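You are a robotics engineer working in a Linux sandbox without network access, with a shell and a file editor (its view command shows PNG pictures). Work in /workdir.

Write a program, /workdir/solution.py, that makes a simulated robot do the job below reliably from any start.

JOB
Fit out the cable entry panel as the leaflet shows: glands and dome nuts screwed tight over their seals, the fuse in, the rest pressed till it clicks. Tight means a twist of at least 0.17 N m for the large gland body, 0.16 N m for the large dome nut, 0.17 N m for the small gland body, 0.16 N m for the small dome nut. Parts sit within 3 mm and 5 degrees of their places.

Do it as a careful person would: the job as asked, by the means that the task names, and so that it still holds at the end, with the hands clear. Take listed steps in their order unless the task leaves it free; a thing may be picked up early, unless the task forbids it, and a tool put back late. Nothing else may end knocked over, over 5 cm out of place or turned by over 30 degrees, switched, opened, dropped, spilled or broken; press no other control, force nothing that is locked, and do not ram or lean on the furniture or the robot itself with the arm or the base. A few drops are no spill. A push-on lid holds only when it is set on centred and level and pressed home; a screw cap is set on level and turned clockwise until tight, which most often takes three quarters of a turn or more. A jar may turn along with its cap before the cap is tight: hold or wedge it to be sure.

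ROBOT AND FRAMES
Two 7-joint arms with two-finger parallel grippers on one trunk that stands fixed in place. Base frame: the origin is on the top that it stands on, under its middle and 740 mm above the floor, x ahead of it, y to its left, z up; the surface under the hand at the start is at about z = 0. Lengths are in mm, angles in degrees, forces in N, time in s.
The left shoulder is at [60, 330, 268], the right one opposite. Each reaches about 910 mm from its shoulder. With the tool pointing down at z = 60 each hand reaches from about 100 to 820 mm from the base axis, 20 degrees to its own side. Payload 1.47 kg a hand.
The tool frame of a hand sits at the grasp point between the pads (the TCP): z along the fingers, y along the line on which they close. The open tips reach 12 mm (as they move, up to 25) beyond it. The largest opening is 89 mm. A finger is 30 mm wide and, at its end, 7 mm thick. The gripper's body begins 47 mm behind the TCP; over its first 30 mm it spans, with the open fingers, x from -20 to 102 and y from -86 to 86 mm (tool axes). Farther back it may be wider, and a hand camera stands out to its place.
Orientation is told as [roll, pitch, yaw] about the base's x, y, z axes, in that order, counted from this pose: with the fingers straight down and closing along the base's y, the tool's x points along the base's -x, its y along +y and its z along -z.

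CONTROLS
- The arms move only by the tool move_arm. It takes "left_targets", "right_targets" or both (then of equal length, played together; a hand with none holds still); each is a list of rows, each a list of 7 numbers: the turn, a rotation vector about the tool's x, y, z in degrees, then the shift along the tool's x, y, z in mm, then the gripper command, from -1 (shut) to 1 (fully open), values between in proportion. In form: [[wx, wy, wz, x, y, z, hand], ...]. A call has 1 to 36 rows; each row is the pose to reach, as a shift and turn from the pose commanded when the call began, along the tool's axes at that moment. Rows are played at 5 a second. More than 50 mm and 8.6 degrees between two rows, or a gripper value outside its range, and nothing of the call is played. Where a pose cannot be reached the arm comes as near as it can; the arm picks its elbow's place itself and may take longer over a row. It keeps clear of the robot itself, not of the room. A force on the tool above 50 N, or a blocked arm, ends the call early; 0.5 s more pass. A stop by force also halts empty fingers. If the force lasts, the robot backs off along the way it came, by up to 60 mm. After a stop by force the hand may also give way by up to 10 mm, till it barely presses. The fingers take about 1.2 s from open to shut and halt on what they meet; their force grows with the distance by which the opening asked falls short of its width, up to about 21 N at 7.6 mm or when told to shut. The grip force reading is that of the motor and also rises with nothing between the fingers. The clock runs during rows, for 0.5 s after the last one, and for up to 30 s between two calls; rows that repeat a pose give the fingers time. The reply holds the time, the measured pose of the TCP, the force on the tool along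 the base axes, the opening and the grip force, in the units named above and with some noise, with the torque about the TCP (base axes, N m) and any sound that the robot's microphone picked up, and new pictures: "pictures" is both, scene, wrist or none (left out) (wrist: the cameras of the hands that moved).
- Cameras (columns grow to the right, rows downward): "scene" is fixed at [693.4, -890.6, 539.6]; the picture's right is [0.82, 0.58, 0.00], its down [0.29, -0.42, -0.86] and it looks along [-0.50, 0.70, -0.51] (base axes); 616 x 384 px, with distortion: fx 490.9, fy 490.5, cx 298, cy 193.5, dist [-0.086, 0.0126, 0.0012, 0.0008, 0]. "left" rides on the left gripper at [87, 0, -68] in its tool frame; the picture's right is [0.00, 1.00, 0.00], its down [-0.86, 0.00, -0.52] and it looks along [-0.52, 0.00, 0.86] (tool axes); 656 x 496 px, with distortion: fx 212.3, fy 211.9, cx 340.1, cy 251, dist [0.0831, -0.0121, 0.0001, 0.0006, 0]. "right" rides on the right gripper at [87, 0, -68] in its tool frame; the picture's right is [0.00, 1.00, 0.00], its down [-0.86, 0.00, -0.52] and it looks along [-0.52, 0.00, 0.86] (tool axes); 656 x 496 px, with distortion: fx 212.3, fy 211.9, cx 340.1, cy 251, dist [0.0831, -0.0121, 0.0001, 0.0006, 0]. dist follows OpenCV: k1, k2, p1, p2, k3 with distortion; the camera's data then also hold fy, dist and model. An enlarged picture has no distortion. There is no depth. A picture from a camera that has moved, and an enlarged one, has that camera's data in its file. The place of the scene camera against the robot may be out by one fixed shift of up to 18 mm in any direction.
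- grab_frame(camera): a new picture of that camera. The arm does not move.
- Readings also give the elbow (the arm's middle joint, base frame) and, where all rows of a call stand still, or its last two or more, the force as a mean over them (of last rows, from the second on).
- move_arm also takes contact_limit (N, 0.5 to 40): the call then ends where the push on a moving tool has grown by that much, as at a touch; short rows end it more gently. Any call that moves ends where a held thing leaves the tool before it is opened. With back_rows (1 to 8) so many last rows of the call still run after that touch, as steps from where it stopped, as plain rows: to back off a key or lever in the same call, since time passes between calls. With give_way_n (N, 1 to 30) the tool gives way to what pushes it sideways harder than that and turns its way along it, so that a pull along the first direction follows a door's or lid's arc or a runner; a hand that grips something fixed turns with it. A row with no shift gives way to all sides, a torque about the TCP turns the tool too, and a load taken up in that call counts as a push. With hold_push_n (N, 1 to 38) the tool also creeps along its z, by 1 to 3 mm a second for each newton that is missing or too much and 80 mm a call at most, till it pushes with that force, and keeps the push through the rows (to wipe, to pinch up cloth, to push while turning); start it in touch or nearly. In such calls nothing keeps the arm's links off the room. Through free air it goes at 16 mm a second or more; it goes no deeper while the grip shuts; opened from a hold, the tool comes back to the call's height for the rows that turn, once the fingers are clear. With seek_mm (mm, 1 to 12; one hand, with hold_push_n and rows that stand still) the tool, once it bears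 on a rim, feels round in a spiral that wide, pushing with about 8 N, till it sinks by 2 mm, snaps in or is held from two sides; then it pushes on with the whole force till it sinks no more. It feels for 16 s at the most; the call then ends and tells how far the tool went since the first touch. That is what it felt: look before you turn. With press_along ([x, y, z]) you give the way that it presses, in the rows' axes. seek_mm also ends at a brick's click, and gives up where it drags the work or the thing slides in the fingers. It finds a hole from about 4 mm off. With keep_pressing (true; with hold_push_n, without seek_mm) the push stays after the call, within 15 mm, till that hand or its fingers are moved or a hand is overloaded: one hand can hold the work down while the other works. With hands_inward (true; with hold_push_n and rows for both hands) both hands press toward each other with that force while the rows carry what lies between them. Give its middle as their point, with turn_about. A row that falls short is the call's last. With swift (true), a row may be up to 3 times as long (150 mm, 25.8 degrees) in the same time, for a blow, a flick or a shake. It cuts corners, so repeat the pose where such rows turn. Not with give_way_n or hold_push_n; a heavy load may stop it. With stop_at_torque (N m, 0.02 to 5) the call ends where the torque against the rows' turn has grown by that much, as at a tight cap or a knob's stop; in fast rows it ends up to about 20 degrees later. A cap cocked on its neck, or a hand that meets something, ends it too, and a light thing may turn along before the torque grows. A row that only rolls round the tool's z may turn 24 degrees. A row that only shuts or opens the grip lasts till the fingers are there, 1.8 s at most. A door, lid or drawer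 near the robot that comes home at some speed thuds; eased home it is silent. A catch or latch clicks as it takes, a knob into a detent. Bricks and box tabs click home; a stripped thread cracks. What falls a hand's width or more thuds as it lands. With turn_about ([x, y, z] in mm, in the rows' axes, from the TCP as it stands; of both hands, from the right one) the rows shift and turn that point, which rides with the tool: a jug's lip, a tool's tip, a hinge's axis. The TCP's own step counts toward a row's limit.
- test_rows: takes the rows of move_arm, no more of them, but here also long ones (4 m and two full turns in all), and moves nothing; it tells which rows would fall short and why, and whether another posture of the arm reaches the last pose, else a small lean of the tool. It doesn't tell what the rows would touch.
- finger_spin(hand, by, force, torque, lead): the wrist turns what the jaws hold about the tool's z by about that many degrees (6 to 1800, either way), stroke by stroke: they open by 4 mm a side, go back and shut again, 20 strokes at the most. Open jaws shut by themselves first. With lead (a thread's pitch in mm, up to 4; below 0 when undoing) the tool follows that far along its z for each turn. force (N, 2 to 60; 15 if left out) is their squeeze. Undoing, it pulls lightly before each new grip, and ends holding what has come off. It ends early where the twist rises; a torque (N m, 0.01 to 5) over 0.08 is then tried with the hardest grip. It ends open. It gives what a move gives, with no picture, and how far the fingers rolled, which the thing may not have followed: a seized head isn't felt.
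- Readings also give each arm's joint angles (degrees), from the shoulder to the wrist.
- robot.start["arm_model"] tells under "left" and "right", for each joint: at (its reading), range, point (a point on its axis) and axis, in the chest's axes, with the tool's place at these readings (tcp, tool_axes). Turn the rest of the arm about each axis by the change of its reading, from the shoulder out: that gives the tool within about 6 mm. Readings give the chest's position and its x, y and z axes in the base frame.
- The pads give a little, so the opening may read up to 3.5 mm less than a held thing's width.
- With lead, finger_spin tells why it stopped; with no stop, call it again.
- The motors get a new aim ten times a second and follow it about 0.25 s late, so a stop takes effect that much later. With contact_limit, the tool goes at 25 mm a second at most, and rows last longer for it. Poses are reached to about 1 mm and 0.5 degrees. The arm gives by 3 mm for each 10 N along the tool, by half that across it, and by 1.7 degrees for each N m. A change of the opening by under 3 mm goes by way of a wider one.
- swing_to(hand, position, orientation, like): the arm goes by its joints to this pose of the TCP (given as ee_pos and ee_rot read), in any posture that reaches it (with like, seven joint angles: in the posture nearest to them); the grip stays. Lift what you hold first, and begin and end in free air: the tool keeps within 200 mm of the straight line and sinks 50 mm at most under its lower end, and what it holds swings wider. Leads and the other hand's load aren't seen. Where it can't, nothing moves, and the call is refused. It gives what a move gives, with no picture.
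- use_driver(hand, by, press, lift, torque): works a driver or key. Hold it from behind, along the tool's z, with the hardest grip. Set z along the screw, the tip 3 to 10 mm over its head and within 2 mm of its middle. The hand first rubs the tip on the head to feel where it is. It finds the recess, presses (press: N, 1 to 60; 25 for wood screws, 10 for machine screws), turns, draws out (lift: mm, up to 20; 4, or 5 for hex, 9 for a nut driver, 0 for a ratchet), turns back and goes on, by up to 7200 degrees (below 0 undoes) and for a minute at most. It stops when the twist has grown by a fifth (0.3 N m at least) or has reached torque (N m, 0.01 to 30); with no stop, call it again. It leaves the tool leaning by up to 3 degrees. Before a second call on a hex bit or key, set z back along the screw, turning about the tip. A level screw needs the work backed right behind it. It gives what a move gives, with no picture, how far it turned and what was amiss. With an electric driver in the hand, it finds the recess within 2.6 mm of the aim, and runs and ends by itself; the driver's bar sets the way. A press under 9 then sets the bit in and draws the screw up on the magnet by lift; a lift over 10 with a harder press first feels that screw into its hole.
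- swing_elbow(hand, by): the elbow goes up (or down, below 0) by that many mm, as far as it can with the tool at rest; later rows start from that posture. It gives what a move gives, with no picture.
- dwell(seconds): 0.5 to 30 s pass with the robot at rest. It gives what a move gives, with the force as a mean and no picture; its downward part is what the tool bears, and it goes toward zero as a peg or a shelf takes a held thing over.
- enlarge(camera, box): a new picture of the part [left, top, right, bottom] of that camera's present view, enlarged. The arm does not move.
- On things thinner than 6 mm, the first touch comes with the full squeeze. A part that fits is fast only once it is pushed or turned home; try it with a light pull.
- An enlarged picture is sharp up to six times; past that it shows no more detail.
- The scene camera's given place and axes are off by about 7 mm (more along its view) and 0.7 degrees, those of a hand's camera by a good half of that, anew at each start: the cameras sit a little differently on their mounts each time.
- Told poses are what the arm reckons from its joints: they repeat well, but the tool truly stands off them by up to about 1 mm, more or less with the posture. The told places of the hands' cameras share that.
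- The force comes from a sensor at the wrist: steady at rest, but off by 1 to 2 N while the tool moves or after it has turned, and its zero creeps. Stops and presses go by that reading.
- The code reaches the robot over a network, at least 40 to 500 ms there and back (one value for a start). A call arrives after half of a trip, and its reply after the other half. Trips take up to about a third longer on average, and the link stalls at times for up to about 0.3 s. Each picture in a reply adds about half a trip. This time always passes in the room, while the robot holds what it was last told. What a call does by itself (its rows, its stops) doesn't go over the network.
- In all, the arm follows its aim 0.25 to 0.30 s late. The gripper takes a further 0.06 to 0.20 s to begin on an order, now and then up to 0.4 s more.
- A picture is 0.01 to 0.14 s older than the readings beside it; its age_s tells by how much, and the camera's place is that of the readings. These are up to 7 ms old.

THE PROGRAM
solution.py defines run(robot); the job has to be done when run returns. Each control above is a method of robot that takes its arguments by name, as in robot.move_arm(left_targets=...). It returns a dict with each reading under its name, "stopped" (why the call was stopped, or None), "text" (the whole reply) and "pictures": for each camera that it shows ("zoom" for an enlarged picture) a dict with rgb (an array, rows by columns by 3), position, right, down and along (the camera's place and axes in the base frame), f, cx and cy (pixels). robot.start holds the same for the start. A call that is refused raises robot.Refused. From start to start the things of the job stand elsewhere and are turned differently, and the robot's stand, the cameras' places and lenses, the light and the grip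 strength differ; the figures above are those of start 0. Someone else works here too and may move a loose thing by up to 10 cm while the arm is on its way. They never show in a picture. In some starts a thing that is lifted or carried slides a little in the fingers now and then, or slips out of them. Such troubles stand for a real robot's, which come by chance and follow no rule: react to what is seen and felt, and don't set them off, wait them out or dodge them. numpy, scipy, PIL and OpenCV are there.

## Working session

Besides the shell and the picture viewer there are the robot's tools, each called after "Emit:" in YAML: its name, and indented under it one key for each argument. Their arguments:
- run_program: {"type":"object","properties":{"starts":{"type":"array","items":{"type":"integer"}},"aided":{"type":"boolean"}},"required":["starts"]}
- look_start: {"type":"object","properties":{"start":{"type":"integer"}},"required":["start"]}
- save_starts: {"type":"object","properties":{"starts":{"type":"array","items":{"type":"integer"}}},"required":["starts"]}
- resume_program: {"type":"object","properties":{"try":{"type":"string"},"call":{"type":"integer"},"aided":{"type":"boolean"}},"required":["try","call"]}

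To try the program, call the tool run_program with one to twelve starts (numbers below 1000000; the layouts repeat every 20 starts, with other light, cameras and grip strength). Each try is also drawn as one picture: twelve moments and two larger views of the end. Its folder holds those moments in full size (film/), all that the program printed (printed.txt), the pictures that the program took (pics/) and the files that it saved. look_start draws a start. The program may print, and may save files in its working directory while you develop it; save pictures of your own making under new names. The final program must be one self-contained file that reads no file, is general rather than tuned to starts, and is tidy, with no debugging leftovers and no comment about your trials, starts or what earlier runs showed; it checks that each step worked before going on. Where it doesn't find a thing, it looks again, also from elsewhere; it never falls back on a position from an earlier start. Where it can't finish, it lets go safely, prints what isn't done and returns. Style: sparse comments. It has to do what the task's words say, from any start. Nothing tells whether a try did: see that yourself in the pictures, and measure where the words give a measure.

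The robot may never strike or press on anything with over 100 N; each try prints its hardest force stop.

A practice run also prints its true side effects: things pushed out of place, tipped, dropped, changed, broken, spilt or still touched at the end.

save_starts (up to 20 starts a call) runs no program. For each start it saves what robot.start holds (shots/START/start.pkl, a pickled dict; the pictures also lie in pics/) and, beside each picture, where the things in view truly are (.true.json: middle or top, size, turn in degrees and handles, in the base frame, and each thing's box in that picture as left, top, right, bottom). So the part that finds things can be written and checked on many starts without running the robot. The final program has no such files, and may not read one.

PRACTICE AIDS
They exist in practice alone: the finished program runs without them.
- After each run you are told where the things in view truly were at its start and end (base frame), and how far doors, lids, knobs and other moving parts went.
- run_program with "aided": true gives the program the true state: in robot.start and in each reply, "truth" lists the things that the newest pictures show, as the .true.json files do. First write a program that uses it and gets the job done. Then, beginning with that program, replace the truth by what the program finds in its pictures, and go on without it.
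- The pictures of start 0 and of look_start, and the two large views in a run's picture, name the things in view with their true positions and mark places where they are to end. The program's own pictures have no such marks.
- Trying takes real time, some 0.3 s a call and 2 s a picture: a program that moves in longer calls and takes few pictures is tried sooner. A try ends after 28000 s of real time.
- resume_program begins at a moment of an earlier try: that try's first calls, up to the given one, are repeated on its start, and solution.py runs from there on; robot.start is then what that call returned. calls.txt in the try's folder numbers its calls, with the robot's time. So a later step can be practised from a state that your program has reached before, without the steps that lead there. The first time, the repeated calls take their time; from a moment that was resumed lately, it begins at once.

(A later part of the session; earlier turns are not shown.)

Emit:
run_program:
  starts: [160,161,163,165]
  aided: true

```text
start 160: the program ran to its end; ended at 1044 s after 549 calls; force stops 0; side effects: none; picture: runs/025_start160/film.png
truly, at the start (base frame, mm): red gland seal middle [167.0, -44.0, 11.0], turned -24.0 degrees; blue gland seal middle [214.0, 53.0, 11.0], turned -67.0 degrees; fuse middle [586.0, -307.0, 20.0], turned -41.0 degrees; large gland body middle [21.0, -151.0, 16.0], turned -25.0 degrees; large dome nut middle [297.0, -62.0, 11.0], turned -34.0 degrees; small gland body middle [89.0, -64.0, 16.0], turned -58.0 degrees; small dome nut middle [55.0, 68.0, 11.0], turned -55.0 degrees; mains inlet middle [483.0, -241.0, 14.0], turned -34.0 degrees; green indicator middle [616.0, -333.0, 22.0], turned -41.0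 degrees; white grommet middle [386.0, -410.0, 9.0], turned -35.0 degrees; fuse holder middle [556.0, -281.0, 20.0], turned -41.0 degrees; fuse cap middle [499.0, -386.0, 7.0], turned -79.0 degrees; leaflet middle [488.0, 20.0, 133.0], turned -42.0 degrees; parts block middle [586.0, -307.0, 8.0], turned -41.0 degrees
truly, at the end (base frame, mm): red gland seal middle [167.0, -44.0, 11.0], turned -24.0 degrees; blue gland seal middle [130.0, 76.0, 11.0], turned 56.0 degrees; fuse middle [586.0, -307.0, 20.0], turned -41.0 degrees; large gland body middle [21.0, -151.0, 16.0], turned -25.0 degrees; large dome nut middle [298.0, -62.0, 11.0], turned -34.0 degrees; small gland body middle [200.0, -132.0, 63.0], turned 5.0 degrees; small dome nut middle [246.0, 56.0, 15.0], turned 88.0 degrees; mains inlet middle [333.0, -485.0, 14.0], turned 91.0 degrees; green indicator middle [616.0, -333.0, 22.0], turned -41.0 degrees; white grommet middle [512.0, -444.0, 9.0], turned -69.0 degrees; fuse holder middle [556.0, -281.0, 20.0], turned -41.0 degrees; fuse cap middle [410.0, -412.0, 8.0], turned -10.0 degrees; leaflet middle [488.0, 20.0, 133.0], turned -42.0 degrees; parts block middle [586.0, -307.0, 8.0], turned -41.0 degrees
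fuse cap: it slipped out of the fingers; trying again
white grommet: it slipped out of the fingers; trying again
mains inlet: it slipped out of the fingers; trying again
small dome nut: it slipped out of the fingers; trying again
blue gland seal: it slipped out of the fingers; trying again
small gland body: it slipped out of the fingers; trying again

start 161: the program ran to its end; ended at 1150 s after 951 calls; force stops 7, the hardest at 50 N; side effects: none; picture: runs/025_start161/film.png
truly, at the start (base frame, mm): red gland seal middle [474.0, 365.0, 11.0], turned -161.0 degrees; blue gland seal middle [515.0, 409.0, 11.0], turned -131.0 degrees; fuse middle [239.0, -48.0, 20.0], turned -126.0 degrees; large gland body middle [390.0, 447.0, 16.0], turned -116.0 degrees; large dome nut middle [440.0, 196.0, 11.0], turned -76.0 degrees; small gland body middle [434.0, 508.0, 16.0], turned -105.0 degrees; small dome nut middle [447.0, 304.0, 11.0], turned -108.0 degrees; mains inlet middle [51.0, 79.0, 14.0], turned -128.0 degrees; green indicator middle [216.0, -81.0, 22.0], turned -126.0 degrees; white grommet middle [118.0, -87.0, 9.0], turned -117.0 degrees; fuse holder middle [263.0, -16.0, 20.0], turned -126.0 degrees; fuse cap middle [136.0, -17.0, 7.0], turned -109.0 degrees; leaflet middle [553.0, -17.0, 133.0], turned -130.0 degrees; parts block middle [239.0, -48.0, 8.0], turned -126.0 degrees
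truly, at the end (base frame, mm): red gland seal middle [511.0, 388.0, 12.0], turned -88.0 degrees; blue gland seal middle [515.0, 409.0, 11.0], turned -131.0 degrees; large gland body middle [352.0, 444.0, 16.0], turned -9.0 degrees; large dome nut middle [553.0, 284.0, 29.0], turned -5.0 degrees; small gland body middle [433.0, 531.0, 16.0], turned -110.0 degrees; small dome nut middle [447.0, 304.0, 11.0], turned -108.0 degrees; mains inlet middle [38.0, 62.0, 14.0], turned -127.0 degrees; green indicator middle [552.0, 284.0, 18.0], turned 70.0 degrees; white grommet middle [118.0, -87.0, 9.0], turned -117.0 degrees; fuse holder middle [372.0, 64.0, 16.0], turned 136.0 degrees; fuse cap middle [136.0, -17.0, 7.0], turned -109.0 degrees
fuse: it slipped out of the fingers; trying again
fuse: it is no longer where it was seen; trying again
fuse: it is no longer where it was seen; trying again
fuse: the fingers could not get down beside it; trying again
fuse: it is no longer where it was seen; trying again
fuse: it is no longer where it was seen; trying again
fuse holder: it slipped out of the fingers; trying again
green indicator: it slipped out of the fingers; trying again
large dome nut: it slipped out of the fingers; trying again
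red gland seal: it slipped out of the fingers; trying again
large gland body: it slipped out of the fingers; trying again

start 163: the program ran to its end; ended at 889 s after 579 calls; force stops 0; side effects: none; picture: runs/025_start163/film.png
truly, at the start (base frame, mm): red gland seal middle [159.0, 1.0, 11.0], turned -26.0 degrees; blue gland seal middle [184.0, 57.0, 11.0], turned -58.0 degrees; fuse middle [579.0, -336.0, 20.0], turned -33.0 degrees; large gland body middle [95.0, -70.0, 16.0], turned -24.0 degrees; large dome nut middle [231.0, -9.0, 11.0], turned -48.0 degrees; small gland body middle [29.0, -124.0, 16.0], turned -14.0 degrees; small dome nut middle [274.0, 93.0, 11.0], turned 12.0 degrees; mains inlet middle [340.0, -431.0, 14.0], turned -44.0 degrees; green indicator middle [613.0, -358.0, 22.0], turned -33.0 degrees; white grommet middle [530.0, -380.0, 9.0], turned -60.0 degrees; fuse holder middle [546.0, -314.0, 20.0], turned -33.0 degrees; fuse cap middle [435.0, -356.0, 7.0], turned -23.0 degrees; leaflet middle [505.0, -44.0, 133.0], turned -42.0 degrees; parts block middle [579.0, -336.0, 8.0], turned -33.0 degrees
truly, at the end (base frame, mm): red gland seal middle [159.0, 1.0, 11.0], turned -26.0 degrees; blue gland seal middle [236.0, 27.0, 9.0], turned -106.0 degrees; fuse middle [579.0, -336.0, 20.0], turned -33.0 degrees; large gland body middle [95.0, -70.0, 16.0], turned -24.0 degrees; large dome nut middle [229.0, -13.0, 11.0], turned -45.0 degrees; small gland body middle [112.0, 96.0, 16.0], turned 173.0 degrees; small dome nut middle [532.0, -504.0, 11.0], turned 10.0 degrees; mains inlet middle [392.0, -504.0, 14.0], turned 2.0 degrees; green indicator middle [613.0, -358.0, 22.0], turned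 -33.0 degrees; white grommet middle [472.0, -424.0, 9.0], turned -26.0 degrees; fuse holder middle [546.0, -314.0, 20.0], turned -33.0 degrees; fuse cap middle [381.0, -388.0, 8.0], turned 110.0 degrees; leaflet middle [523.0, -30.0, 133.0], turned -46.0 degrees
fuse cap: it is no longer where it was seen; trying again
fuse cap: it slipped out of the fingers; trying again
white grommet: it slipped out of the fingers; trying again
mains inlet: it slipped out of the fingers; trying again
small dome nut: it slipped out of the fingers; trying again
small dome nut: it is no longer where it was seen; trying again
small dome nut: it slipped out of the fingers; trying again
blue gland seal: it slipped out of the fingers; trying again
small gland body: it slipped out of the fingers; trying again

start 165: the program ran to its end; ended at 1031 s after 713 calls; force stops 0; side effects: none; picture: runs/025_start165/film.png
truly, at the start (base frame, mm): red gland seal middle [459.0, 378.0, 11.0], turned -120.0 degrees; blue gland seal middle [567.0, 365.0, 11.0], turned -111.0 degrees; large gland body middle [375.0, 466.0, 16.0], turned -118.0 degrees; large dome nut middle [436.0, 223.0, 11.0], turned -95.0 degrees; small gland body middle [447.0, 515.0, 16.0], turned -104.0 degrees; small dome nut middle [596.0, 292.0, 11.0], turned -128.0 degrees; mains inlet middle [150.0, 170.0, 14.0], turned -129.0 degrees; green indicator middle [149.0, -108.0, 22.0], turned -162.0 degrees; white grommet middle [110.0, -6.0, 9.0], turned -118.0 degrees; fuse holder middle [225.0, -83.0, 20.0], turned -162.0 degrees; leaflet middle [548.0, 17.0, 133.0], turned -144.0 degrees; parts block middle [187.0, -96.0, 8.0], turned -162.0 degrees
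truly, at the end (base frame, mm): red gland seal middle [471.0, 403.0, 11.0], turned -131.0 degrees; blue gland seal middle [567.0, 365.0, 11.0], turned -111.0 degrees; fuse middle [326.0, 21.0, 3.0], turned -85.0 degrees; large gland body middle [354.0, 439.0, 16.0], turned 82.0 degrees; large dome nut middle [452.0, 164.0, 11.0], turned 7.0 degrees; small gland body middle [447.0, 515.0, 16.0], turned -104.0 degrees; small dome nut middle [596.0, 292.0, 11.0], turned -128.0 degrees; mains inlet middle [150.0, 170.0, 14.0], turned -129.0 degrees; green indicator middle [546.0, 236.0, 10.0], turned -37.0 degrees; white grommet middle [110.0, -6.0, 9.0], turned -118.0 degrees; fuse holder middle [551.0, 464.0, 16.0], turned 1.0 degrees
fuse: it slipped out of the fingers; trying again
fuse holder: it slipped out of the fingers; trying again
green indicator: it slipped out of the fingers; trying again
large dome nut: it slipped out of the fingers; trying again
large dome nut: the fingers could not get down beside it; trying again
red gland seal: it slipped out of the fingers; trying again
large gland body: it slipped out of the fingers; trying again
```

```bash
cd /workdir; for s in 160 163; do echo "== $s"; grep -E "RESULT|DROPPED|SETBACK|examine|set down| low |swing|stock|NO WAY" runs/025_start$s/log.txt | sed -E 's/ e\[[^]]*\] yaw.*//; s/TRUTH/T/' | cut -c1-170; done
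```

```text
== 160
53  examine [497.98,-386.21,0.0] fuse cap 0 0.8 T e[-0.88,-0.79,0.06] foot0.0 yaw-79.0 eyaw-0.0 tilt0
58  low 0.74 [-0.03,0.08,-0.52] T e[-0.91,-0.71,-0.46] foot0.0 yaw-79.0 eyaw-0.0 tilt0
77 DROPPED fuse cap [410.0,-412.0,8.0] 90 [230.64,-62.03,-37.0]
77 SETBACK fuse cap it slipped out of the fingers
82    swing [1.9,-9.6,0.6,108.8,0.0,80.6,0.0] p[489.9,-311.2,340.4]
99 stock 13 [[[407.0,-413.0,0.0],0.0],[[-62.0,-319.0,0.0],1.4]]
104  examine [407.45,-413.23,0.0] fuse cap 90 0.79 T e[-0.98,-0.81,0.03] foot-2.0 yaw-10.0 eyaw0.0 tilt90
104 RESULT FAIL fuse cap the fuse cap is out of reach
109  examine [386.84,-411.13,0.0] white grommet 0 0.93 T e[-0.98,-1.12,0.02] foot0.0 yaw-35.0 eyaw-0.0 tilt0
115  low 0.88 [0.06,0.26,-0.06] T e[-0.91,-0.87,-0.04] foot0.0 yaw-35.0 eyaw-0.0 tilt0
130 DROPPED white grommet [403.0,-376.0,9.0] 0 [200.19,-41.6,-36.0]
130 SETBACK white grommet it slipped out of the fingers
135    swing [-9.7,-9.4,-0.7,108.7,-0.2,80.8,0.1] p[483.0,-408.0,339.9]
152 stock 12 [[[403.0,-377.0,0.0],0.0],[[409.0,-412.0,0.0],0.0],[[374.0,-339.0,45.0],1.1],[[244.0,-640.0,0.0],1.1]]
157  examine [402.86,-377.09,0.0] white grommet 0 0.93 T e[-0.11,-0.8,-0.07] foot0.0 yaw-70.0 eyaw-0.0 tilt0
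165  low 0.91 [0.09,0.03,0.08] T e[-0.02,-0.77,0.02] foot0.0 yaw-70.0 eyaw-0.0 tilt0
179  set down <[511.19,-444.5,33.64] y105.7 t0.0> 0.0 [0.41,-0.3,0.46] [-28.2,19.0,13.6,129.3,-7.9,32.6,65.7]
182 RESULT ok white grommet
185  examine [511.26,-444.77,0.0] white grommet 0 0.92 T e[-0.64,-0.14,-0.04] foot0.0 yaw-69.0 eyaw-0.0 tilt0
197  examine [297.96,-62.77,0.0] large dome nut 0 0.86 T e[0.88,-1.05,0.16] foot0.0 yaw-34.0 eyaw-0.2 tilt0
204  examine [19.05,-152.67,0.0] large gland body 0 0.78 T e[0.88,-1.12,-0.98] foot0.0 yaw-25.0 eyaw-0.1 tilt0
210  examine [479.76,-242.48,0.0] mains inlet 0 0.71 T e[-0.61,-0.72,-0.76] foot0.0 yaw-34.0 eyaw-0.1 tilt0
214  low 0.69 [-0.22,-0.03,-0.16] T e[-0.83,-0.75,-0.91] foot0.0 yaw-34.0 eyaw-0.1 tilt0
230 DROPPED mains inlet [584.0,-247.0,14.0] 0 [236.44,177.69,-31.0]
230 SETBACK mains inlet it slipped out of the fingers
236    swing [15.6,-9.3,-2.6,108.6,-0.5,81.0,0.4] p[479.2,-235.3,340.1]
252 stock 12 [[[512.0,-445.0,0.0],0.0],[[409.0,-414.0,0.0],0.0],[[583.0,-251.0,0.0],0.0],[[370.0,-341.0,45.0],1.1],[[575.0,-237.0,0.0],1.1]]
259  examine [582.8,-251.08,0.0] mains inlet 0 0.69 T e[-0.72,-0.81,-0.55] foot0.0 yaw144.0 eyaw-0.4 tilt0
272  low 0.69 [0.19,-0.21,-0.07] T e[-0.52,-1.02,-0.62] foot0.0 yaw144.0 eyaw-0.4 tilt0
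286  set down <[331.55,-484.76,43.94] y-179.7 t0.0> -0.0 [0.75,-0.24,0.06] [-8.7,-7.2,-22.3,160.9,-6.4,25.9,-25.6]
289 RESULT ok mains inlet
291  examine [331.26,-484.77,0.0] mains inlet 0 0.64 T e[-0.93,0.1,-0.53] foot0.0 yaw91.0 eyaw-0.6 tilt0
298  examine [511.68,-444.64,0.0] white grommet 0 0.92 T e[-0.22,-0.46,-0.07] foot0.0 yaw-69.0 eyaw-0.0 tilt0
308  examine [55.96,68.06,0.0] small dome nut 0 0.73 T e[0.63,-0.36,0.11] foot0.0 yaw-55.0 eyaw1.0 tilt0
314  low 0.58 [0.44,0.4,-0.04] T e[1.07,0.04,0.08] foot0.0 yaw-55.0 eyaw1.0 tilt0
331 DROPPED small dome nut [246.0,56.0,15.0] 90 [-216.76,151.87,-30.0]
331 SETBACK small dome nut it slipped out of the fingers
337    swing [63.7,-9.3,2.7,108.6,0.4,80.9,-0.4] p[230.5,64.8,339.9]
355 stock 12 [[[512.0,-445.0,0.0],0.0],[[246.0,54.0,0.0],0.0],[[409.0,-414.0,0.0],0.0],[[331.0,-483.0,0.0],0.0],[[371.0,-341.0,45.0],1.1],[[244.0,-640.0,0.0],1.1]]
361  examine [511.76,-444.87,0.0] white grommet 0 0.93 T e[-0.78,0.36,0.07] foot0.0 yaw-69.0 eyaw-0.0 tilt0
372  examine [245.58,54.03,0.0] small dome nut 90 0.43 T e[8.57,-1.57,0.14] foot0.0 yaw88.0 eyaw14.6 tilt90
384  examine [88.65,-63.9,0.0] small gland body 0 0.71 T e[1.06,-0.34,-0.07] foot0.0 yaw-58.0 eyaw-2.3 tilt0
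390  examine [580.26,-303.77,4.0] small gland body 0 0.12 T e[488.32,-242.52,3.51] foot0.0 yaw-58.0 eyaw17.0 tilt0
411 stock 12 [[[246.0,56.0,0.0],0.0],[[511.0,-445.0,0.0],0.0],[[409.0,-413.0,0.0],0.0],[[332.0,-483.0,0.0],0.0],[[370.0,-342.0,45.0],1.1],[[243.0,-640.0,0.0],1.1]]
421  examine [246.11,55.53,0.0] small dome nut 90 0.43 T e[8.52,-1.37,0.16] foot0.0 yaw88.0 eyaw14.7 tilt90
429  examine [511.34,-445.13,0.0] white grommet 0 0.93 T e[-0.51,-1.18,-0.06] foot0.0 yaw-69.0 eyaw-0.0 tilt0
440  examine [88.86,-64.07,0.0] small gland body 0 0.74 T e[1.34,-0.39,-0.11] foot0.0 yaw-58.0 eyaw-2.0 tilt0
446  examine [583.26,-305.77,4.0] small gland body 0 0.11 T e[491.05,-244.72,3.51] foot0.0 yaw-58.0 eyaw17.4 tilt0
449  examine [409.08,-413.19,0.0] fuse cap 0 0.39 T e[-4.12,-0.91,-1.01] foot-2.0 yaw-10.0 eyaw-0.0 tilt90
456  examine [331.61,-483.47,0.0] mains inlet 0 0.69 T e[-0.69,-0.16,-0.76] foot0.0 yaw91.0 eyaw-0.5 tilt0
463  examine [243.16,-640.15,0.0] small dome nut 180 0.15 T e[3.93,-709.96,-4.83] foot0.0 yaw88.0 eyaw-13.3 tilt90
472  examine [297.71,-62.86,0.0] large dome nut 0 0.84 T e[0.77,-0.61,0.12] foot0.0 yaw-34.0 eyaw-0.1 tilt0
500 stock 21 [[[209.0,-671.0,0.0],1.6],[[258.0,-696.0,0.0],1.9],[[239.0,-685.0,0.0],1.7],[[247.0,54.0,0.0],0.0],[[512.0,-445.0,0.0],0.0],[[93.0,-538.0,0.0],0.2],[[409.0,-
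506  examine [512.09,-444.62,0.0] white grommet 0 0.93 T e[-0.46,-0.61,-0.13] foot0.0 yaw-69.0 eyaw-0.0 tilt0
518  examine [247.17,54.36,0.0] small dome nut 90 0.44 T e[8.15,-1.21,0.15] foot0.0 yaw88.0 eyaw14.5 tilt90
530  examine [88.94,-64.08,0.0] small gland body 0 0.71 T e[1.09,-0.06,-0.14] foot0.0 yaw-58.0 eyaw-2.3 tilt0
538  examine [78.16,-525.04,0.0] small dome nut 90 0.23 T e[-159.54,-580.4,0.04] foot0.0 yaw88.0 eyaw-0.5 tilt90
544  examine [93.38,-538.42,0.0] small dome nut 90 0.28 T e[-138.68,-600.85,0.09] foot0.0 yaw88.0 eyaw0.3 tilt90
554  examine [582.26,-305.77,4.0] small dome nut 0 0.12 T e[337.79,-362.69,-0.51] foot0.0 yaw88.0 eyaw20.0 tilt90
559  examine [108.91,-564.96,0.0] small dome nut 90 0.29 T e[-122.5,-617.0,0.1] foot0.0 yaw88.0 eyaw3.7 tilt90
565  examine [26.32,-549.45,0.0] small dome nut 180 0.04 T e[-233.44,-617.46,-4.81] foot0.0 yaw88.0 eyaw-21.8 tilt90
584 RESULT FAIL small dome nut the small dome nut was not found
587  examine [215.61,51.79,0.0] blue gland seal 0 0.59 T e[0.73,-1.08,0.12] foot0.0 yaw-67.0 eyaw-0.0 tilt0
592  low 0.75 [0.11,-0.15,0.59] T e[0.84,-1.23,0.71] foot0.0 yaw-67.0 eyaw-0.0 tilt0
608 DROPPED blue gland seal [212.0,8.0,9.0] 90 [-206.72,93.91,-36.0]
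608 SETBACK blue gland seal it slipped out of the fingers
615    swing [50.2,-9.7,0.6,108.9,0.0,80.6,0.1] p[331.5,2.9,340.7]
633 stock 12 [[[512.0,-445.0,0.0],0.0],[[246.0,57.0,0.0],0.0],[[409.0,-413.0,0.0],0.0],[[213.0,8.0,0.0],0.0],[[331.0,-483.0,0.0],0.0],[[370.0,-342.0,45.0],1.1]]
640  examine [212.66,8.04,0.0] blue gland seal 90 0.78 T e[0.55,-0.52,0.25] foot0.0 yaw152.0 eyaw0.0 tilt90
647  low 0.81 [0.26,-0.02,-0.21] T e[0.79,-0.53,0.04] foot0.0 yaw152.0 eyaw-0.0 tilt90
675  set down <[133.01,79.35,25.36] y167.3 t66.0> -66.0 [-0.81,0.15,-0.76] [84.2,42.0,24.8,114.5,-64.8,91.7,163.4]
685    swing [73.7,-9.4,5.7,108.6,0.9,80.9,-1.0] p[135.2,93.6,340.5]
689  examine [151.26,75.23,0.0] blue gland seal 0 0.63 T e[1.17,-1.37,0.12] foot0.0 yaw81.0 eyaw-0.0 tilt0
694  low 0.8 [-0.09,0.05,-0.02] T e[1.08,-1.32,0.1] foot0.0 yaw81.0 eyaw-0.0 tilt0
707  set down <[131.16,75.12,40.12] y-130.0 t0.2> -0.2 [0.34,0.18,0.08] [76.0,9.6,3.8,141.2,-0.9,29.2,30.4]
710 RESULT ok blue gland seal
712  examine [131.26,75.23,0.0] blue gland seal 0 0.64 T e[0.62,-0.84,0.06] foot0.0 yaw56.0 eyaw0.0 tilt0
722  examine [511.62,-444.76,0.0] white grommet 0 0.93 T e[-0.09,-0.84,-0.09] foot0.0 yaw-69.0 eyaw-0.0 tilt0
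731  examine [245.79,56.68,0.0] small gland body 90 0.29 T e[153.63,115.72,-0.96] foot0.0 yaw-58.0 eyaw-18.2 tilt0
739  examine [88.69,-63.5,0.0] small gland body 0 0.69 T e[1.29,-0.03,-0.12] foot0.0 yaw-58.0 eyaw-2.4 tilt0
745  low 0.8 [-0.01,-0.5,0.18] T e[1.28,-0.53,0.06] foot0.0 yaw-58.0 eyaw-0.6 tilt0
771 DROPPED small gland body [200.0,-132.0,63.0] 53 [-115.95,-13.35,18.0]
771 SETBACK small gland body it slipped out of the fingers
778    swing [56.9,-9.4,0.8,108.7,0.1,80.9,-0.2] p[289.3,33.1,340.0]
796 stock 11 [[[512.0,-445.0,0.0],0.0],[[246.0,56.0,0.0],0.0],[[409.0,-414.0,0.0],0.0],[[331.0,-485.0,0.0],0.0],[[131.0,76.0,0.0],0.0],[[203.0,-135.0,45.0],0.5],[[174.0,-
802  examine [511.63,-445.22,0.0] white grommet 0 0.92 T e[-0.3,-0.12,-0.1] foot0.0 yaw-69.0 eyaw-0.0 tilt0
811  examine [245.95,56.42,0.0] small gland body 90 0.32 T e[49.15,186.87,-47.7] foot38.0 yaw5.0 eyaw-22.5 tilt53
821  examine [587.26,-309.77,4.0] small gland body 0 0.11 T e[384.58,-180.71,-43.49] foot38.0 yaw5.0 eyaw14.2 tilt53
842 stock 11 [[[246.0,57.0,0.0],0.0],[[511.0,-445.0,0.0],0.0],[[409.0,-413.0,0.0],0.0],[[331.0,-483.0,0.0],0.0],[[131.0,76.0,0.0],0.0],[[197.0,-126.0,45.0],0.5],[[219.0,-
847  examine [511.46,-445.03,0.0] white grommet 0 0.93 T e[-0.55,0.18,-0.03] foot0.0 yaw-69.0 eyaw-0.0 tilt0
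855  examine [245.55,56.55,0.0] small gland body 90 0.34 T e[42.14,189.63,-48.1] foot38.0 yaw5.0 eyaw-22.5 tilt53
865  examine [584.26,-308.77,4.0] small gland body 0 0.1 T e[382.65,-179.36,-43.5] foot38.0 yaw5.0 eyaw14.3 tilt53
870  examine [197.04,-125.86,45.0] small gland body 103 0.34 T e[-0.42,0.11,-2.89] foot38.0 yaw5.0 eyaw19.2 tilt53
879  examine [408.81,-413.47,0.0] fuse cap 0 0.39 T e[-3.82,-0.89,-0.99] foot-2.0 yaw-10.0 eyaw-0.0 tilt90
888  examine [219.14,-153.84,45.0] small gland body 90 0.28 T e[15.11,-7.72,-2.82] foot38.0 yaw5.0 eyaw-6.1 tilt53
898  examine [330.99,-482.95,0.0] mains inlet 0 0.83 T e[-0.91,-0.59,-0.87] foot0.0 yaw91.0 eyaw-0.4 tilt0
909  examine [130.84,75.96,0.0] blue gland seal 0 0.63 T e[1.08,-0.23,0.11] foot0.0 yaw56.0 eyaw0.0 tilt0
944 stock 23 [[[209.0,-671.0,0.0],1.6],[[259.0,-696.0,0.0],1.9],[[93.0,-535.0,0.0],0.1],[[248.0,55.0,0.0],0.0],[[512.0,-446.0,0.0],0.0],[[409.0,-414.0,0.0],0.0],[[333.0,-
950  examine [511.89,-445.64,0.0] white grommet 0 0.93 T e[-0.32,-0.54,-0.05] foot0.0 yaw-69.0 eyaw-0.0 tilt0
962  examine [248.29,55.06,0.0] small gland body 90 0.33 T e[59.67,188.38,-48.18] foot38.0 yaw5.0 eyaw-21.3 tilt53
974  examine [79.51,-515.21,0.0] small gland body 90 0.27 T e[-116.46,-379.14,-48.0] foot38.0 yaw5.0 eyaw25.9 tilt53
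985  examine [93.15,-534.91,0.0] small gland body 90 0.24 T e[-93.64,-400.27,-47.99] foot38.0 yaw5.0 eyaw28.9 tilt53
997  examine [582.26,-305.77,4.0] small dome nut 0 0.11 T e[337.68,-362.83,-0.5] foot0.0 yaw88.0 eyaw8.0 tilt90
1003  examine [110.45,-550.32,0.0] small gland body 90 0.27 T e[-76.61,-424.35,-47.99] foot38.0 yaw5.0 eyaw24.9 tilt53
1012  examine [109.08,-566.61,0.0] small gland body 180 0.13 T e[-96.89,-421.78,-48.48] foot38.0 yaw5.0 eyaw11.8 tilt53
1023  examine [409.44,-413.81,0.0] fuse cap 0 0.39 T e[-4.0,-0.01,-1.0] foot-2.0 yaw-10.0 eyaw-0.0 tilt90
1042 RESULT FAIL small gland body the small gland body was not found
== 163
42  examine [434.46,-356.0,0.0] fuse cap 0 0.87 T e[0.16,-0.69,0.05] foot0.0 yaw-23.0 eyaw-0.0 tilt0
46  low 0.09 [-0.06,-0.04,0.07] T e[54.1,40.28,0.12] foot0.0 yaw-50.0 eyaw-0.0 tilt0
46 SETBACK fuse cap it is no longer where it was seen
64 stock 13 [[[370.0,-406.0,0.0],0.0],[[85.0,-581.0,0.0],0.9],[[99.0,-546.0,0.0],1.0]]
69  examine [369.93,-406.19,0.0] fuse cap 0 0.89 T e[0.57,0.08,0.03] foot0.0 yaw-50.0 eyaw-0.0 tilt0
74  low 0.78 [0.02,0.06,0.53] T e[0.59,0.14,0.55] foot0.0 yaw-50.0 eyaw-0.0 tilt0
86 DROPPED fuse cap [375.0,-366.0,8.0] 90 [173.75,-55.5,-37.0]
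86 SETBACK fuse cap it slipped out of the fingers
92    swing [-5.1,-9.4,-3.2,108.7,-0.4,80.7,0.3] p[485.1,-394.4,339.7]
104 stock 12 [[[374.0,-366.0,0.0],0.0],[[86.0,-581.0,0.0],0.9],[[99.0,-546.0,0.0],1.0]]
109  examine [374.39,-365.51,0.0] fuse cap 90 0.94 T e[-0.28,-0.04,-0.16] foot-3.0 yaw-72.0 eyaw-0.0 tilt90
109 RESULT FAIL fuse cap the fuse cap is out of reach
113  examine [529.98,-378.4,0.0] white grommet 0 0.98 T e[0.35,0.66,-0.1] foot0.0 yaw-60.0 eyaw-0.0 tilt0
118  low 0.92 [0.0,-0.15,0.1] T e[0.35,0.5,0.01] foot0.0 yaw-60.0 eyaw-0.0 tilt0
131 DROPPED white grommet [441.0,-336.0,9.0] 0 [199.19,12.38,-36.0]
131 SETBACK white grommet it slipped out of the fingers
135    swing [1.3,-9.4,-0.3,108.7,0.0,80.9,0.1] p[489.6,-322.5,340.0]
147 stock 12 [[[443.0,-338.0,0.0],0.0],[[375.0,-366.0,0.0],0.0],[[412.0,-297.0,45.0],1.1],[[87.0,-573.0,0.0],0.9],[[99.0,-541.0,0.0],1.0]]
151  examine [442.62,-337.55,0.0] white grommet 0 0.97 T e[-0.17,-0.18,-0.03] foot0.0 yaw3.0 eyaw0.0 tilt0
158  low 0.91 [0.2,0.21,-0.16] T e[0.02,0.02,-0.19] foot0.0 yaw3.0 eyaw0.0 tilt0
168  set down <[471.62,-424.06,33.49] y137.1 t0.1> -0.1 [0.28,-0.14,0.01] [-9.3,12.3,-3.5,138.9,1.7,28.9,28.8]
170 RESULT ok white grommet
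172  examine [471.42,-423.88,0.0] white grommet 0 0.99 T e[-0.26,0.31,-0.15] foot0.0 yaw-26.0 eyaw-0.0 tilt0
184  examine [94.91,-69.75,0.0] large gland body 0 0.78 T e[0.59,-0.26,-0.39] foot0.0 yaw-24.0 eyaw1.1 tilt0
187  examine [230.01,-9.16,0.0] large dome nut 0 0.87 T e[0.23,-0.05,0.11] foot0.0 yaw-48.0 eyaw0.2 tilt0
191  examine [337.75,-431.27,0.0] mains inlet 0 0.69 T e[0.4,-0.76,-0.37] foot0.0 yaw-44.0 eyaw0.0 tilt0
194  low 0.7 [0.19,0.53,0.25] T e[0.59,-0.22,-0.11] foot0.0 yaw-44.0 eyaw-0.1 tilt0
206 DROPPED mains inlet [414.0,-369.0,17.0] 75 [203.44,-30.04,-28.0]
206 SETBACK mains inlet it slipped out of the fingers
210    swing [-1.6,-9.3,2.1,108.6,0.4,80.9,-0.3] p[490.3,-324.7,339.9]
222 stock 12 [[[471.0,-424.0,0.0],0.0],[[381.0,-388.0,0.0],0.0],[[412.0,-371.0,0.0],0.0],[[385.0,-327.0,45.0],1.0],[[86.0,-575.0,0.0],0.9],[[98.0,-543.0,0.0],1.0]]
229  examine [93.66,-67.9,0.0] large gland body 0 0.75 T e[0.41,-0.55,-0.47] foot0.0 yaw-24.0 eyaw0.2 tilt0
232  examine [230.49,-8.82,0.0] large dome nut 0 0.87 T e[-0.01,-0.21,0.25] foot0.0 yaw-48.0 eyaw0.2 tilt0
236  examine [411.99,-371.31,0.0] mains inlet 76 0.53 T e[0.01,0.45,-0.55] foot-4.0 yaw26.0 eyaw-2.5 tilt75
252  low 0.76 [0.41,-0.24,0.6] T e[0.26,0.56,0.05] foot-4.0 yaw26.0 eyaw-0.8 tilt75
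266  set down <[537.33,-506.49,29.81] y-169.5 t58.0> -58.0 [-0.23,-0.11,-0.51] [-62.5,27.7,31.5,134.5,126.1,33.3,-170.4]
273    swing [-22.3,-9.4,1.9,108.7,0.2,80.8,-0.4] p[463.3,-479.4,339.9]
275  examine [551.42,-503.88,0.0] mains inlet 0 0.5 T e[0.56,0.48,-0.65] foot0.0 yaw11.0 eyaw-0.2 tilt0
286  low 0.69 [-0.04,0.21,-0.2] T e[0.52,0.69,-0.85] foot0.0 yaw11.0 eyaw-0.0 tilt0
297  set down <[391.86,-503.86,44.76] y-177.7 t0.1> 0.1 [0.34,-0.24,-0.06] [-26.7,3.4,-0.9,148.6,-0.1,28.1,-29.7]
299 RESULT ok mains inlet
301  examine [391.42,-503.88,0.0] mains inlet 0 0.71 T e[-0.31,-0.32,-0.54] foot0.0 yaw2.0 eyaw-0.0 tilt0
311  examine [274.05,94.06,0.0] small dome nut 0 0.77 T e[-0.25,0.69,0.22] foot0.0 yaw12.0 eyaw0.0 tilt0
317  low 0.78 [-0.65,0.32,0.09] T e[-0.9,1.01,0.31] foot0.0 yaw12.0 eyaw0.3 tilt0
330 DROPPED small dome nut [229.0,42.0,11.0] 180 [-218.02,129.68,-34.0]
330 SETBACK small dome nut it slipped out of the fingers
334    swing [55.7,-9.4,1.8,108.7,0.4,80.8,-0.4] p[289.9,33.7,339.7]
348 stock 13 [[[227.0,42.0,0.0],0.0],[[471.0,-424.0,0.0],0.0],[[381.0,-388.0,0.0],0.0],[[391.0,-503.0,0.0],0.0],[[-84.0,-284.0,0.0],1.7],[[85.0,-581.0,0.0],0.9],[[99.0,-5
352  examine [471.48,-423.9,0.0] white grommet 0 0.98 T e[-0.18,0.23,-0.03] foot0.0 yaw-26.0 eyaw-0.0 tilt0
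360  examine [227.48,42.43,0.0] small dome nut 180 0.88 T e[-0.37,-0.11,1.15] foot0.0 yaw35.0 eyaw-0.2 tilt180
368  low 0.27 [-0.48,0.24,-0.05] T e[-0.85,0.13,1.1] foot0.0 yaw35.0 eyaw-0.3 tilt180
368 SETBACK small dome nut it is no longer where it was seen
386 stock 13 [[[229.0,42.0,0.0],0.0],[[472.0,-424.0,0.0],0.0],[[381.0,-389.0,0.0],0.0],[[393.0,-503.0,0.0],0.0],[[-82.0,-284.0,0.0],1.7],[[84.0,-581.0,0.0],0.9],[[100.0,-
390  examine [471.84,-424.27,0.0] white grommet 0 0.98 T e[-0.08,0.07,0.03] foot0.0 yaw-26.0 eyaw-0.0 tilt0
398  examine [228.53,42.36,0.0] small dome nut 180 0.87 T e[-0.37,0.04,1.29] foot0.0 yaw35.0 eyaw-0.2 tilt180
405  low 0.41 [-0.44,0.64,-0.27] T e[-0.81,0.68,1.02] foot0.0 yaw35.0 eyaw0.3 tilt180
417 SETBACK small dome nut it slipped out of the fingers
422    swing [-17.2,-9.5,-0.9,108.8,-0.3,80.8,0.5] p[467.7,-465.1,339.7]
436 stock 12 [[[303.0,-36.0,0.0],0.0],[[471.0,-424.0,0.0],0.0],[[381.0,-388.0,0.0],0.0],[[391.0,-503.0,0.0],0.0],[[85.0,-581.0,0.0],0.9],[[98.0,-545.0,0.0],1.0]]
440  examine [471.34,-424.16,0.0] white grommet 0 0.99 T e[-0.24,0.4,-0.13] foot0.0 yaw-26.0 eyaw-0.0 tilt0
450  examine [303.19,-35.6,0.0] small dome nut 180 0.9 T e[-0.27,-0.12,0.92] foot0.0 yaw-99.0 eyaw0.1 tilt180
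458  low 0.34 [-0.73,0.24,-0.45] T e[-1.0,0.13,0.47] foot0.0 yaw-99.0 eyaw-0.1 tilt180
473  set down <[576.0,-503.31,25.37] y-76.7 t65.0> -65.0 [-0.2,-0.09,-0.27] [-33.5,80.6,-8.7,35.8,47.9,117.5,-142.0]
480    swing [-19.4,-9.3,0.6,108.7,0.1,80.8,0.1] p[467.3,-468.1,339.3]
482  examine [571.42,-483.88,0.0] small dome nut 90 0.51 T e[2.31,-6.92,0.94] foot0.0 yaw-167.0 eyaw15.6 tilt90
489  low 0.4 [-0.23,-0.45,-0.58] T e[2.12,-7.35,0.36] foot0.0 yaw-167.0 eyaw15.9 tilt90
502  set down <[585.58,-491.48,25.22] y41.2 t66.0> -66.0 [0.52,-0.02,6.48] [6.2,88.6,-25.7,23.5,-20.3,117.6,130.6]
509    swing [-15.9,-9.6,-1.0,108.9,-0.2,80.6,0.0] p[471.2,-456.2,339.8]
512  examine [571.42,-503.88,0.0] small dome nut 180 0.84 T e[0.43,-0.05,0.26] foot0.0 yaw129.0 eyaw-0.1 tilt180
517  low 0.73 [1.01,-0.71,-0.93] T e[1.43,-0.76,-0.67] foot0.0 yaw129.0 eyaw-0.2 tilt180
530  set down <[570.68,-508.24,25.37] y-168.1 t65.0> -65.0 [0.02,-0.26,1.63] [-93.3,73.7,51.9,136.9,-33.9,-30.1,-57.0]
538    swing [-19.1,-9.5,-0.1,108.8,-0.1,80.8,-0.2] p[465.3,-471.6,339.8]
540  examine [591.42,-503.88,0.0] small dome nut 90 0.59 T e[0.8,0.17,1.53] foot-8.0 yaw102.0 eyaw15.3 tilt90
546  low 0.71 [1.18,0.1,-0.5] T e[1.98,0.27,1.03] foot-8.0 yaw102.0 eyaw15.2 tilt90
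559  set down <[573.02,-507.75,26.29] y-168.1 t66.0> -66.0 [0.78,-0.15,1.51] [-61.7,35.1,29.9,129.5,125.4,41.5,-174.4]
566    swing [-19.1,-9.6,0.0,109.0,0.0,80.6,0.0] p[465.9,-471.0,340.1]
568  examine [591.42,-503.88,0.0] small dome nut 0 0.9 T e[0.78,0.76,0.1] foot0.0 yaw34.0 eyaw0.5 tilt0
574  low 0.76 [0.46,-0.38,0.33] T e[1.24,0.37,0.43] foot0.0 yaw34.0 eyaw0.2 tilt0
586  set down <[531.56,-504.05,26.37] y129.8 t0.1> 0.1 [0.44,0.05,1.03] [-13.9,24.7,-6.3,120.9,4.6,34.7,26.5]
588 RESULT ok small dome nut
590  examine [531.42,-503.88,0.0] small dome nut 0 0.9 T e[-0.2,0.37,0.13] foot0.0 yaw10.0 eyaw0.1 tilt0
596  examine [183.34,57.77,0.0] blue gland seal 0 0.65 T e[-0.3,0.37,0.1] foot0.0 yaw-58.0 eyaw-0.0 tilt0
600  low 0.84 [-0.11,0.27,0.66] T e[-0.4,0.64,0.76] foot0.0 yaw-58.0 eyaw-0.0 tilt0
612 DROPPED blue gland seal [236.0,27.0,9.0] 90 [-202.47,124.03,-36.0]
612 SETBACK blue gland seal it slipped out of the fingers
615    swing [67.2,-9.5,0.9,108.9,-0.1,80.6,0.1] p[220.3,69.2,339.8]
629 stock 12 [[[532.0,-504.0,0.0],0.1],[[471.0,-424.0,0.0],0.0],[[381.0,-388.0,0.0],0.0],[[391.0,-503.0,0.0],0.0],[[235.0,28.0,0.0],0.0],[[85.0,-581.0,0.0],0.9],[[98.0,-5
636  examine [234.59,27.92,0.0] blue gland seal 90 0.78 T e[0.19,0.76,0.06] foot-3.0 yaw-106.0 eyaw0.0 tilt90
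636 RESULT FAIL blue gland seal the blue gland seal is out of reach
642  examine [531.95,-504.0,0.0] small dome nut 0 0.86 T e[-0.23,0.31,0.27] foot0.0 yaw10.0 eyaw0.4 tilt0
648  examine [471.39,-423.89,0.0] white grommet 0 0.98 T e[-0.23,0.08,-0.0] foot0.0 yaw-26.0 eyaw-0.0 tilt0
657  examine [26.89,-125.84,0.0] small gland body 0 0.76 T e[0.85,-0.46,0.14] foot0.0 yaw-14.0 eyaw0.9 tilt0
662  low 0.75 [-0.33,0.1,-0.43] T e[0.52,-0.35,-0.29] foot0.0 yaw-14.0 eyaw-0.3 tilt0
675 DROPPED small gland body [-39.0,-177.0,15.0] 104 [-252.61,-214.68,-30.0]
675 SETBACK small gland body it slipped out of the fingers
679    swing [87.3,-9.2,1.5,108.4,0.1,81.1,-0.1] p[68.2,100.2,340.0]
694 stock 12 [[[-48.0,-180.0,0.0],1.1],[[532.0,-504.0,0.0],0.1],[[472.0,-424.0,0.0],0.0],[[391.0,-502.0,0.0],0.0],[[381.0,-389.0,0.0],0.0],[[235.0,28.0,0.0],0.0],[[84.0,-
698  examine [531.84,-504.16,0.0] small dome nut 0 0.85 T e[-0.36,0.07,0.22] foot0.0 yaw10.0 eyaw0.2 tilt0
704  examine [471.68,-424.26,0.0] white grommet 0 0.99 T e[-0.18,-0.15,0.1] foot0.0 yaw-26.0 eyaw-0.0 tilt0
710  examine [578.42,-335.88,4.0] white grommet 0 0.13 T e[104.65,87.6,3.5] foot0.0 yaw-26.0 eyaw-0.0 tilt0
725 stock 13 [[[-47.0,-179.0,0.0],1.1],[[533.0,-504.0,0.0],0.1],[[472.0,-424.0,0.0],0.0],[[391.0,-502.0,0.0],0.0],[[381.0,-388.0,0.0],0.0],[[235.0,28.0,0.0],0.0],[[-84.0,
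728  examine [532.68,-504.42,0.0] small dome nut 0 0.86 T e[-0.05,0.1,0.35] foot0.0 yaw10.0 eyaw0.3 tilt0
734  examine [472.06,-424.2,0.0] white grommet 0 0.98 T e[0.07,-0.07,0.03] foot0.0 yaw-26.0 eyaw-0.0 tilt0
741  examine [580.42,-336.88,4.0] small dome nut 0 0.13 T e[45.95,167.92,3.48] foot0.0 yaw10.0 eyaw26.0 tilt0
745  examine [381.03,-388.34,0.0] fuse cap 0 0.35 T e[-0.71,2.02,-1.0] foot-2.0 yaw110.0 eyaw0.0 tilt90
753  examine [235.47,28.0,0.0] small gland body 90 0.31 T e[271.3,194.62,-0.1] foot-10.0 yaw-107.0 eyaw-15.1 tilt104
763  examine [85.92,-580.3,0.0] small gland body 69 0.19 T e[139.73,-390.85,1.85] foot-10.0 yaw-107.0 eyaw-7.1 tilt104
774  examine [-46.6,-179.41,0.0] small gland body 103 0.69 T e[0.43,0.68,0.53] foot-10.0 yaw-107.0 eyaw22.6 tilt104
784  low 0.63 [-0.02,-0.15,0.38] T e[0.42,0.42,0.91] foot-10.0 yaw-107.0 eyaw22.2 tilt104
805  set down <[292.8,-483.19,27.58] y-153.6 t3.0> 3.0 [0.3,0.09,1.02] [44.8,-88.0,-87.6,158.5,-86.9,91.8,-3.1]
809  examine [291.42,-483.88,0.0] small gland body 103 0.77 T e[0.07,-1.0,1.12] foot-10.0 yaw94.0 eyaw22.3 tilt104
819  low 0.77 [-0.64,-0.15,-0.38] T e[-0.56,-1.15,0.74] foot-10.0 yaw94.0 eyaw22.3 tilt104
854  set down <[105.07,102.72,26.7] y25.8 t66.0> -66.0 [-0.87,-0.72,-0.0] [67.3,53.2,-3.9,86.6,37.2,100.2,-157.5]
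862    swing [78.7,-9.6,4.8,108.9,0.9,80.6,-0.9] p[104.5,97.6,339.8]
864  examine [91.42,96.12,0.0] small gland body 0 0.76 T e[0.06,-0.16,-0.06] foot0.0 yaw176.0 eyaw2.0 tilt0
874  low 0.78 [-0.15,0.45,0.05] T e[-0.09,0.29,-0.01] foot0.0 yaw176.0 eyaw-0.0 tilt0
884  set down <[111.46,96.17,34.25] y-126.9 t0.2> -0.2 [0.24,0.43,0.35] [75.4,13.1,7.5,137.6,-4.1,29.2,33.1]
887 RESULT ok small gland body
```

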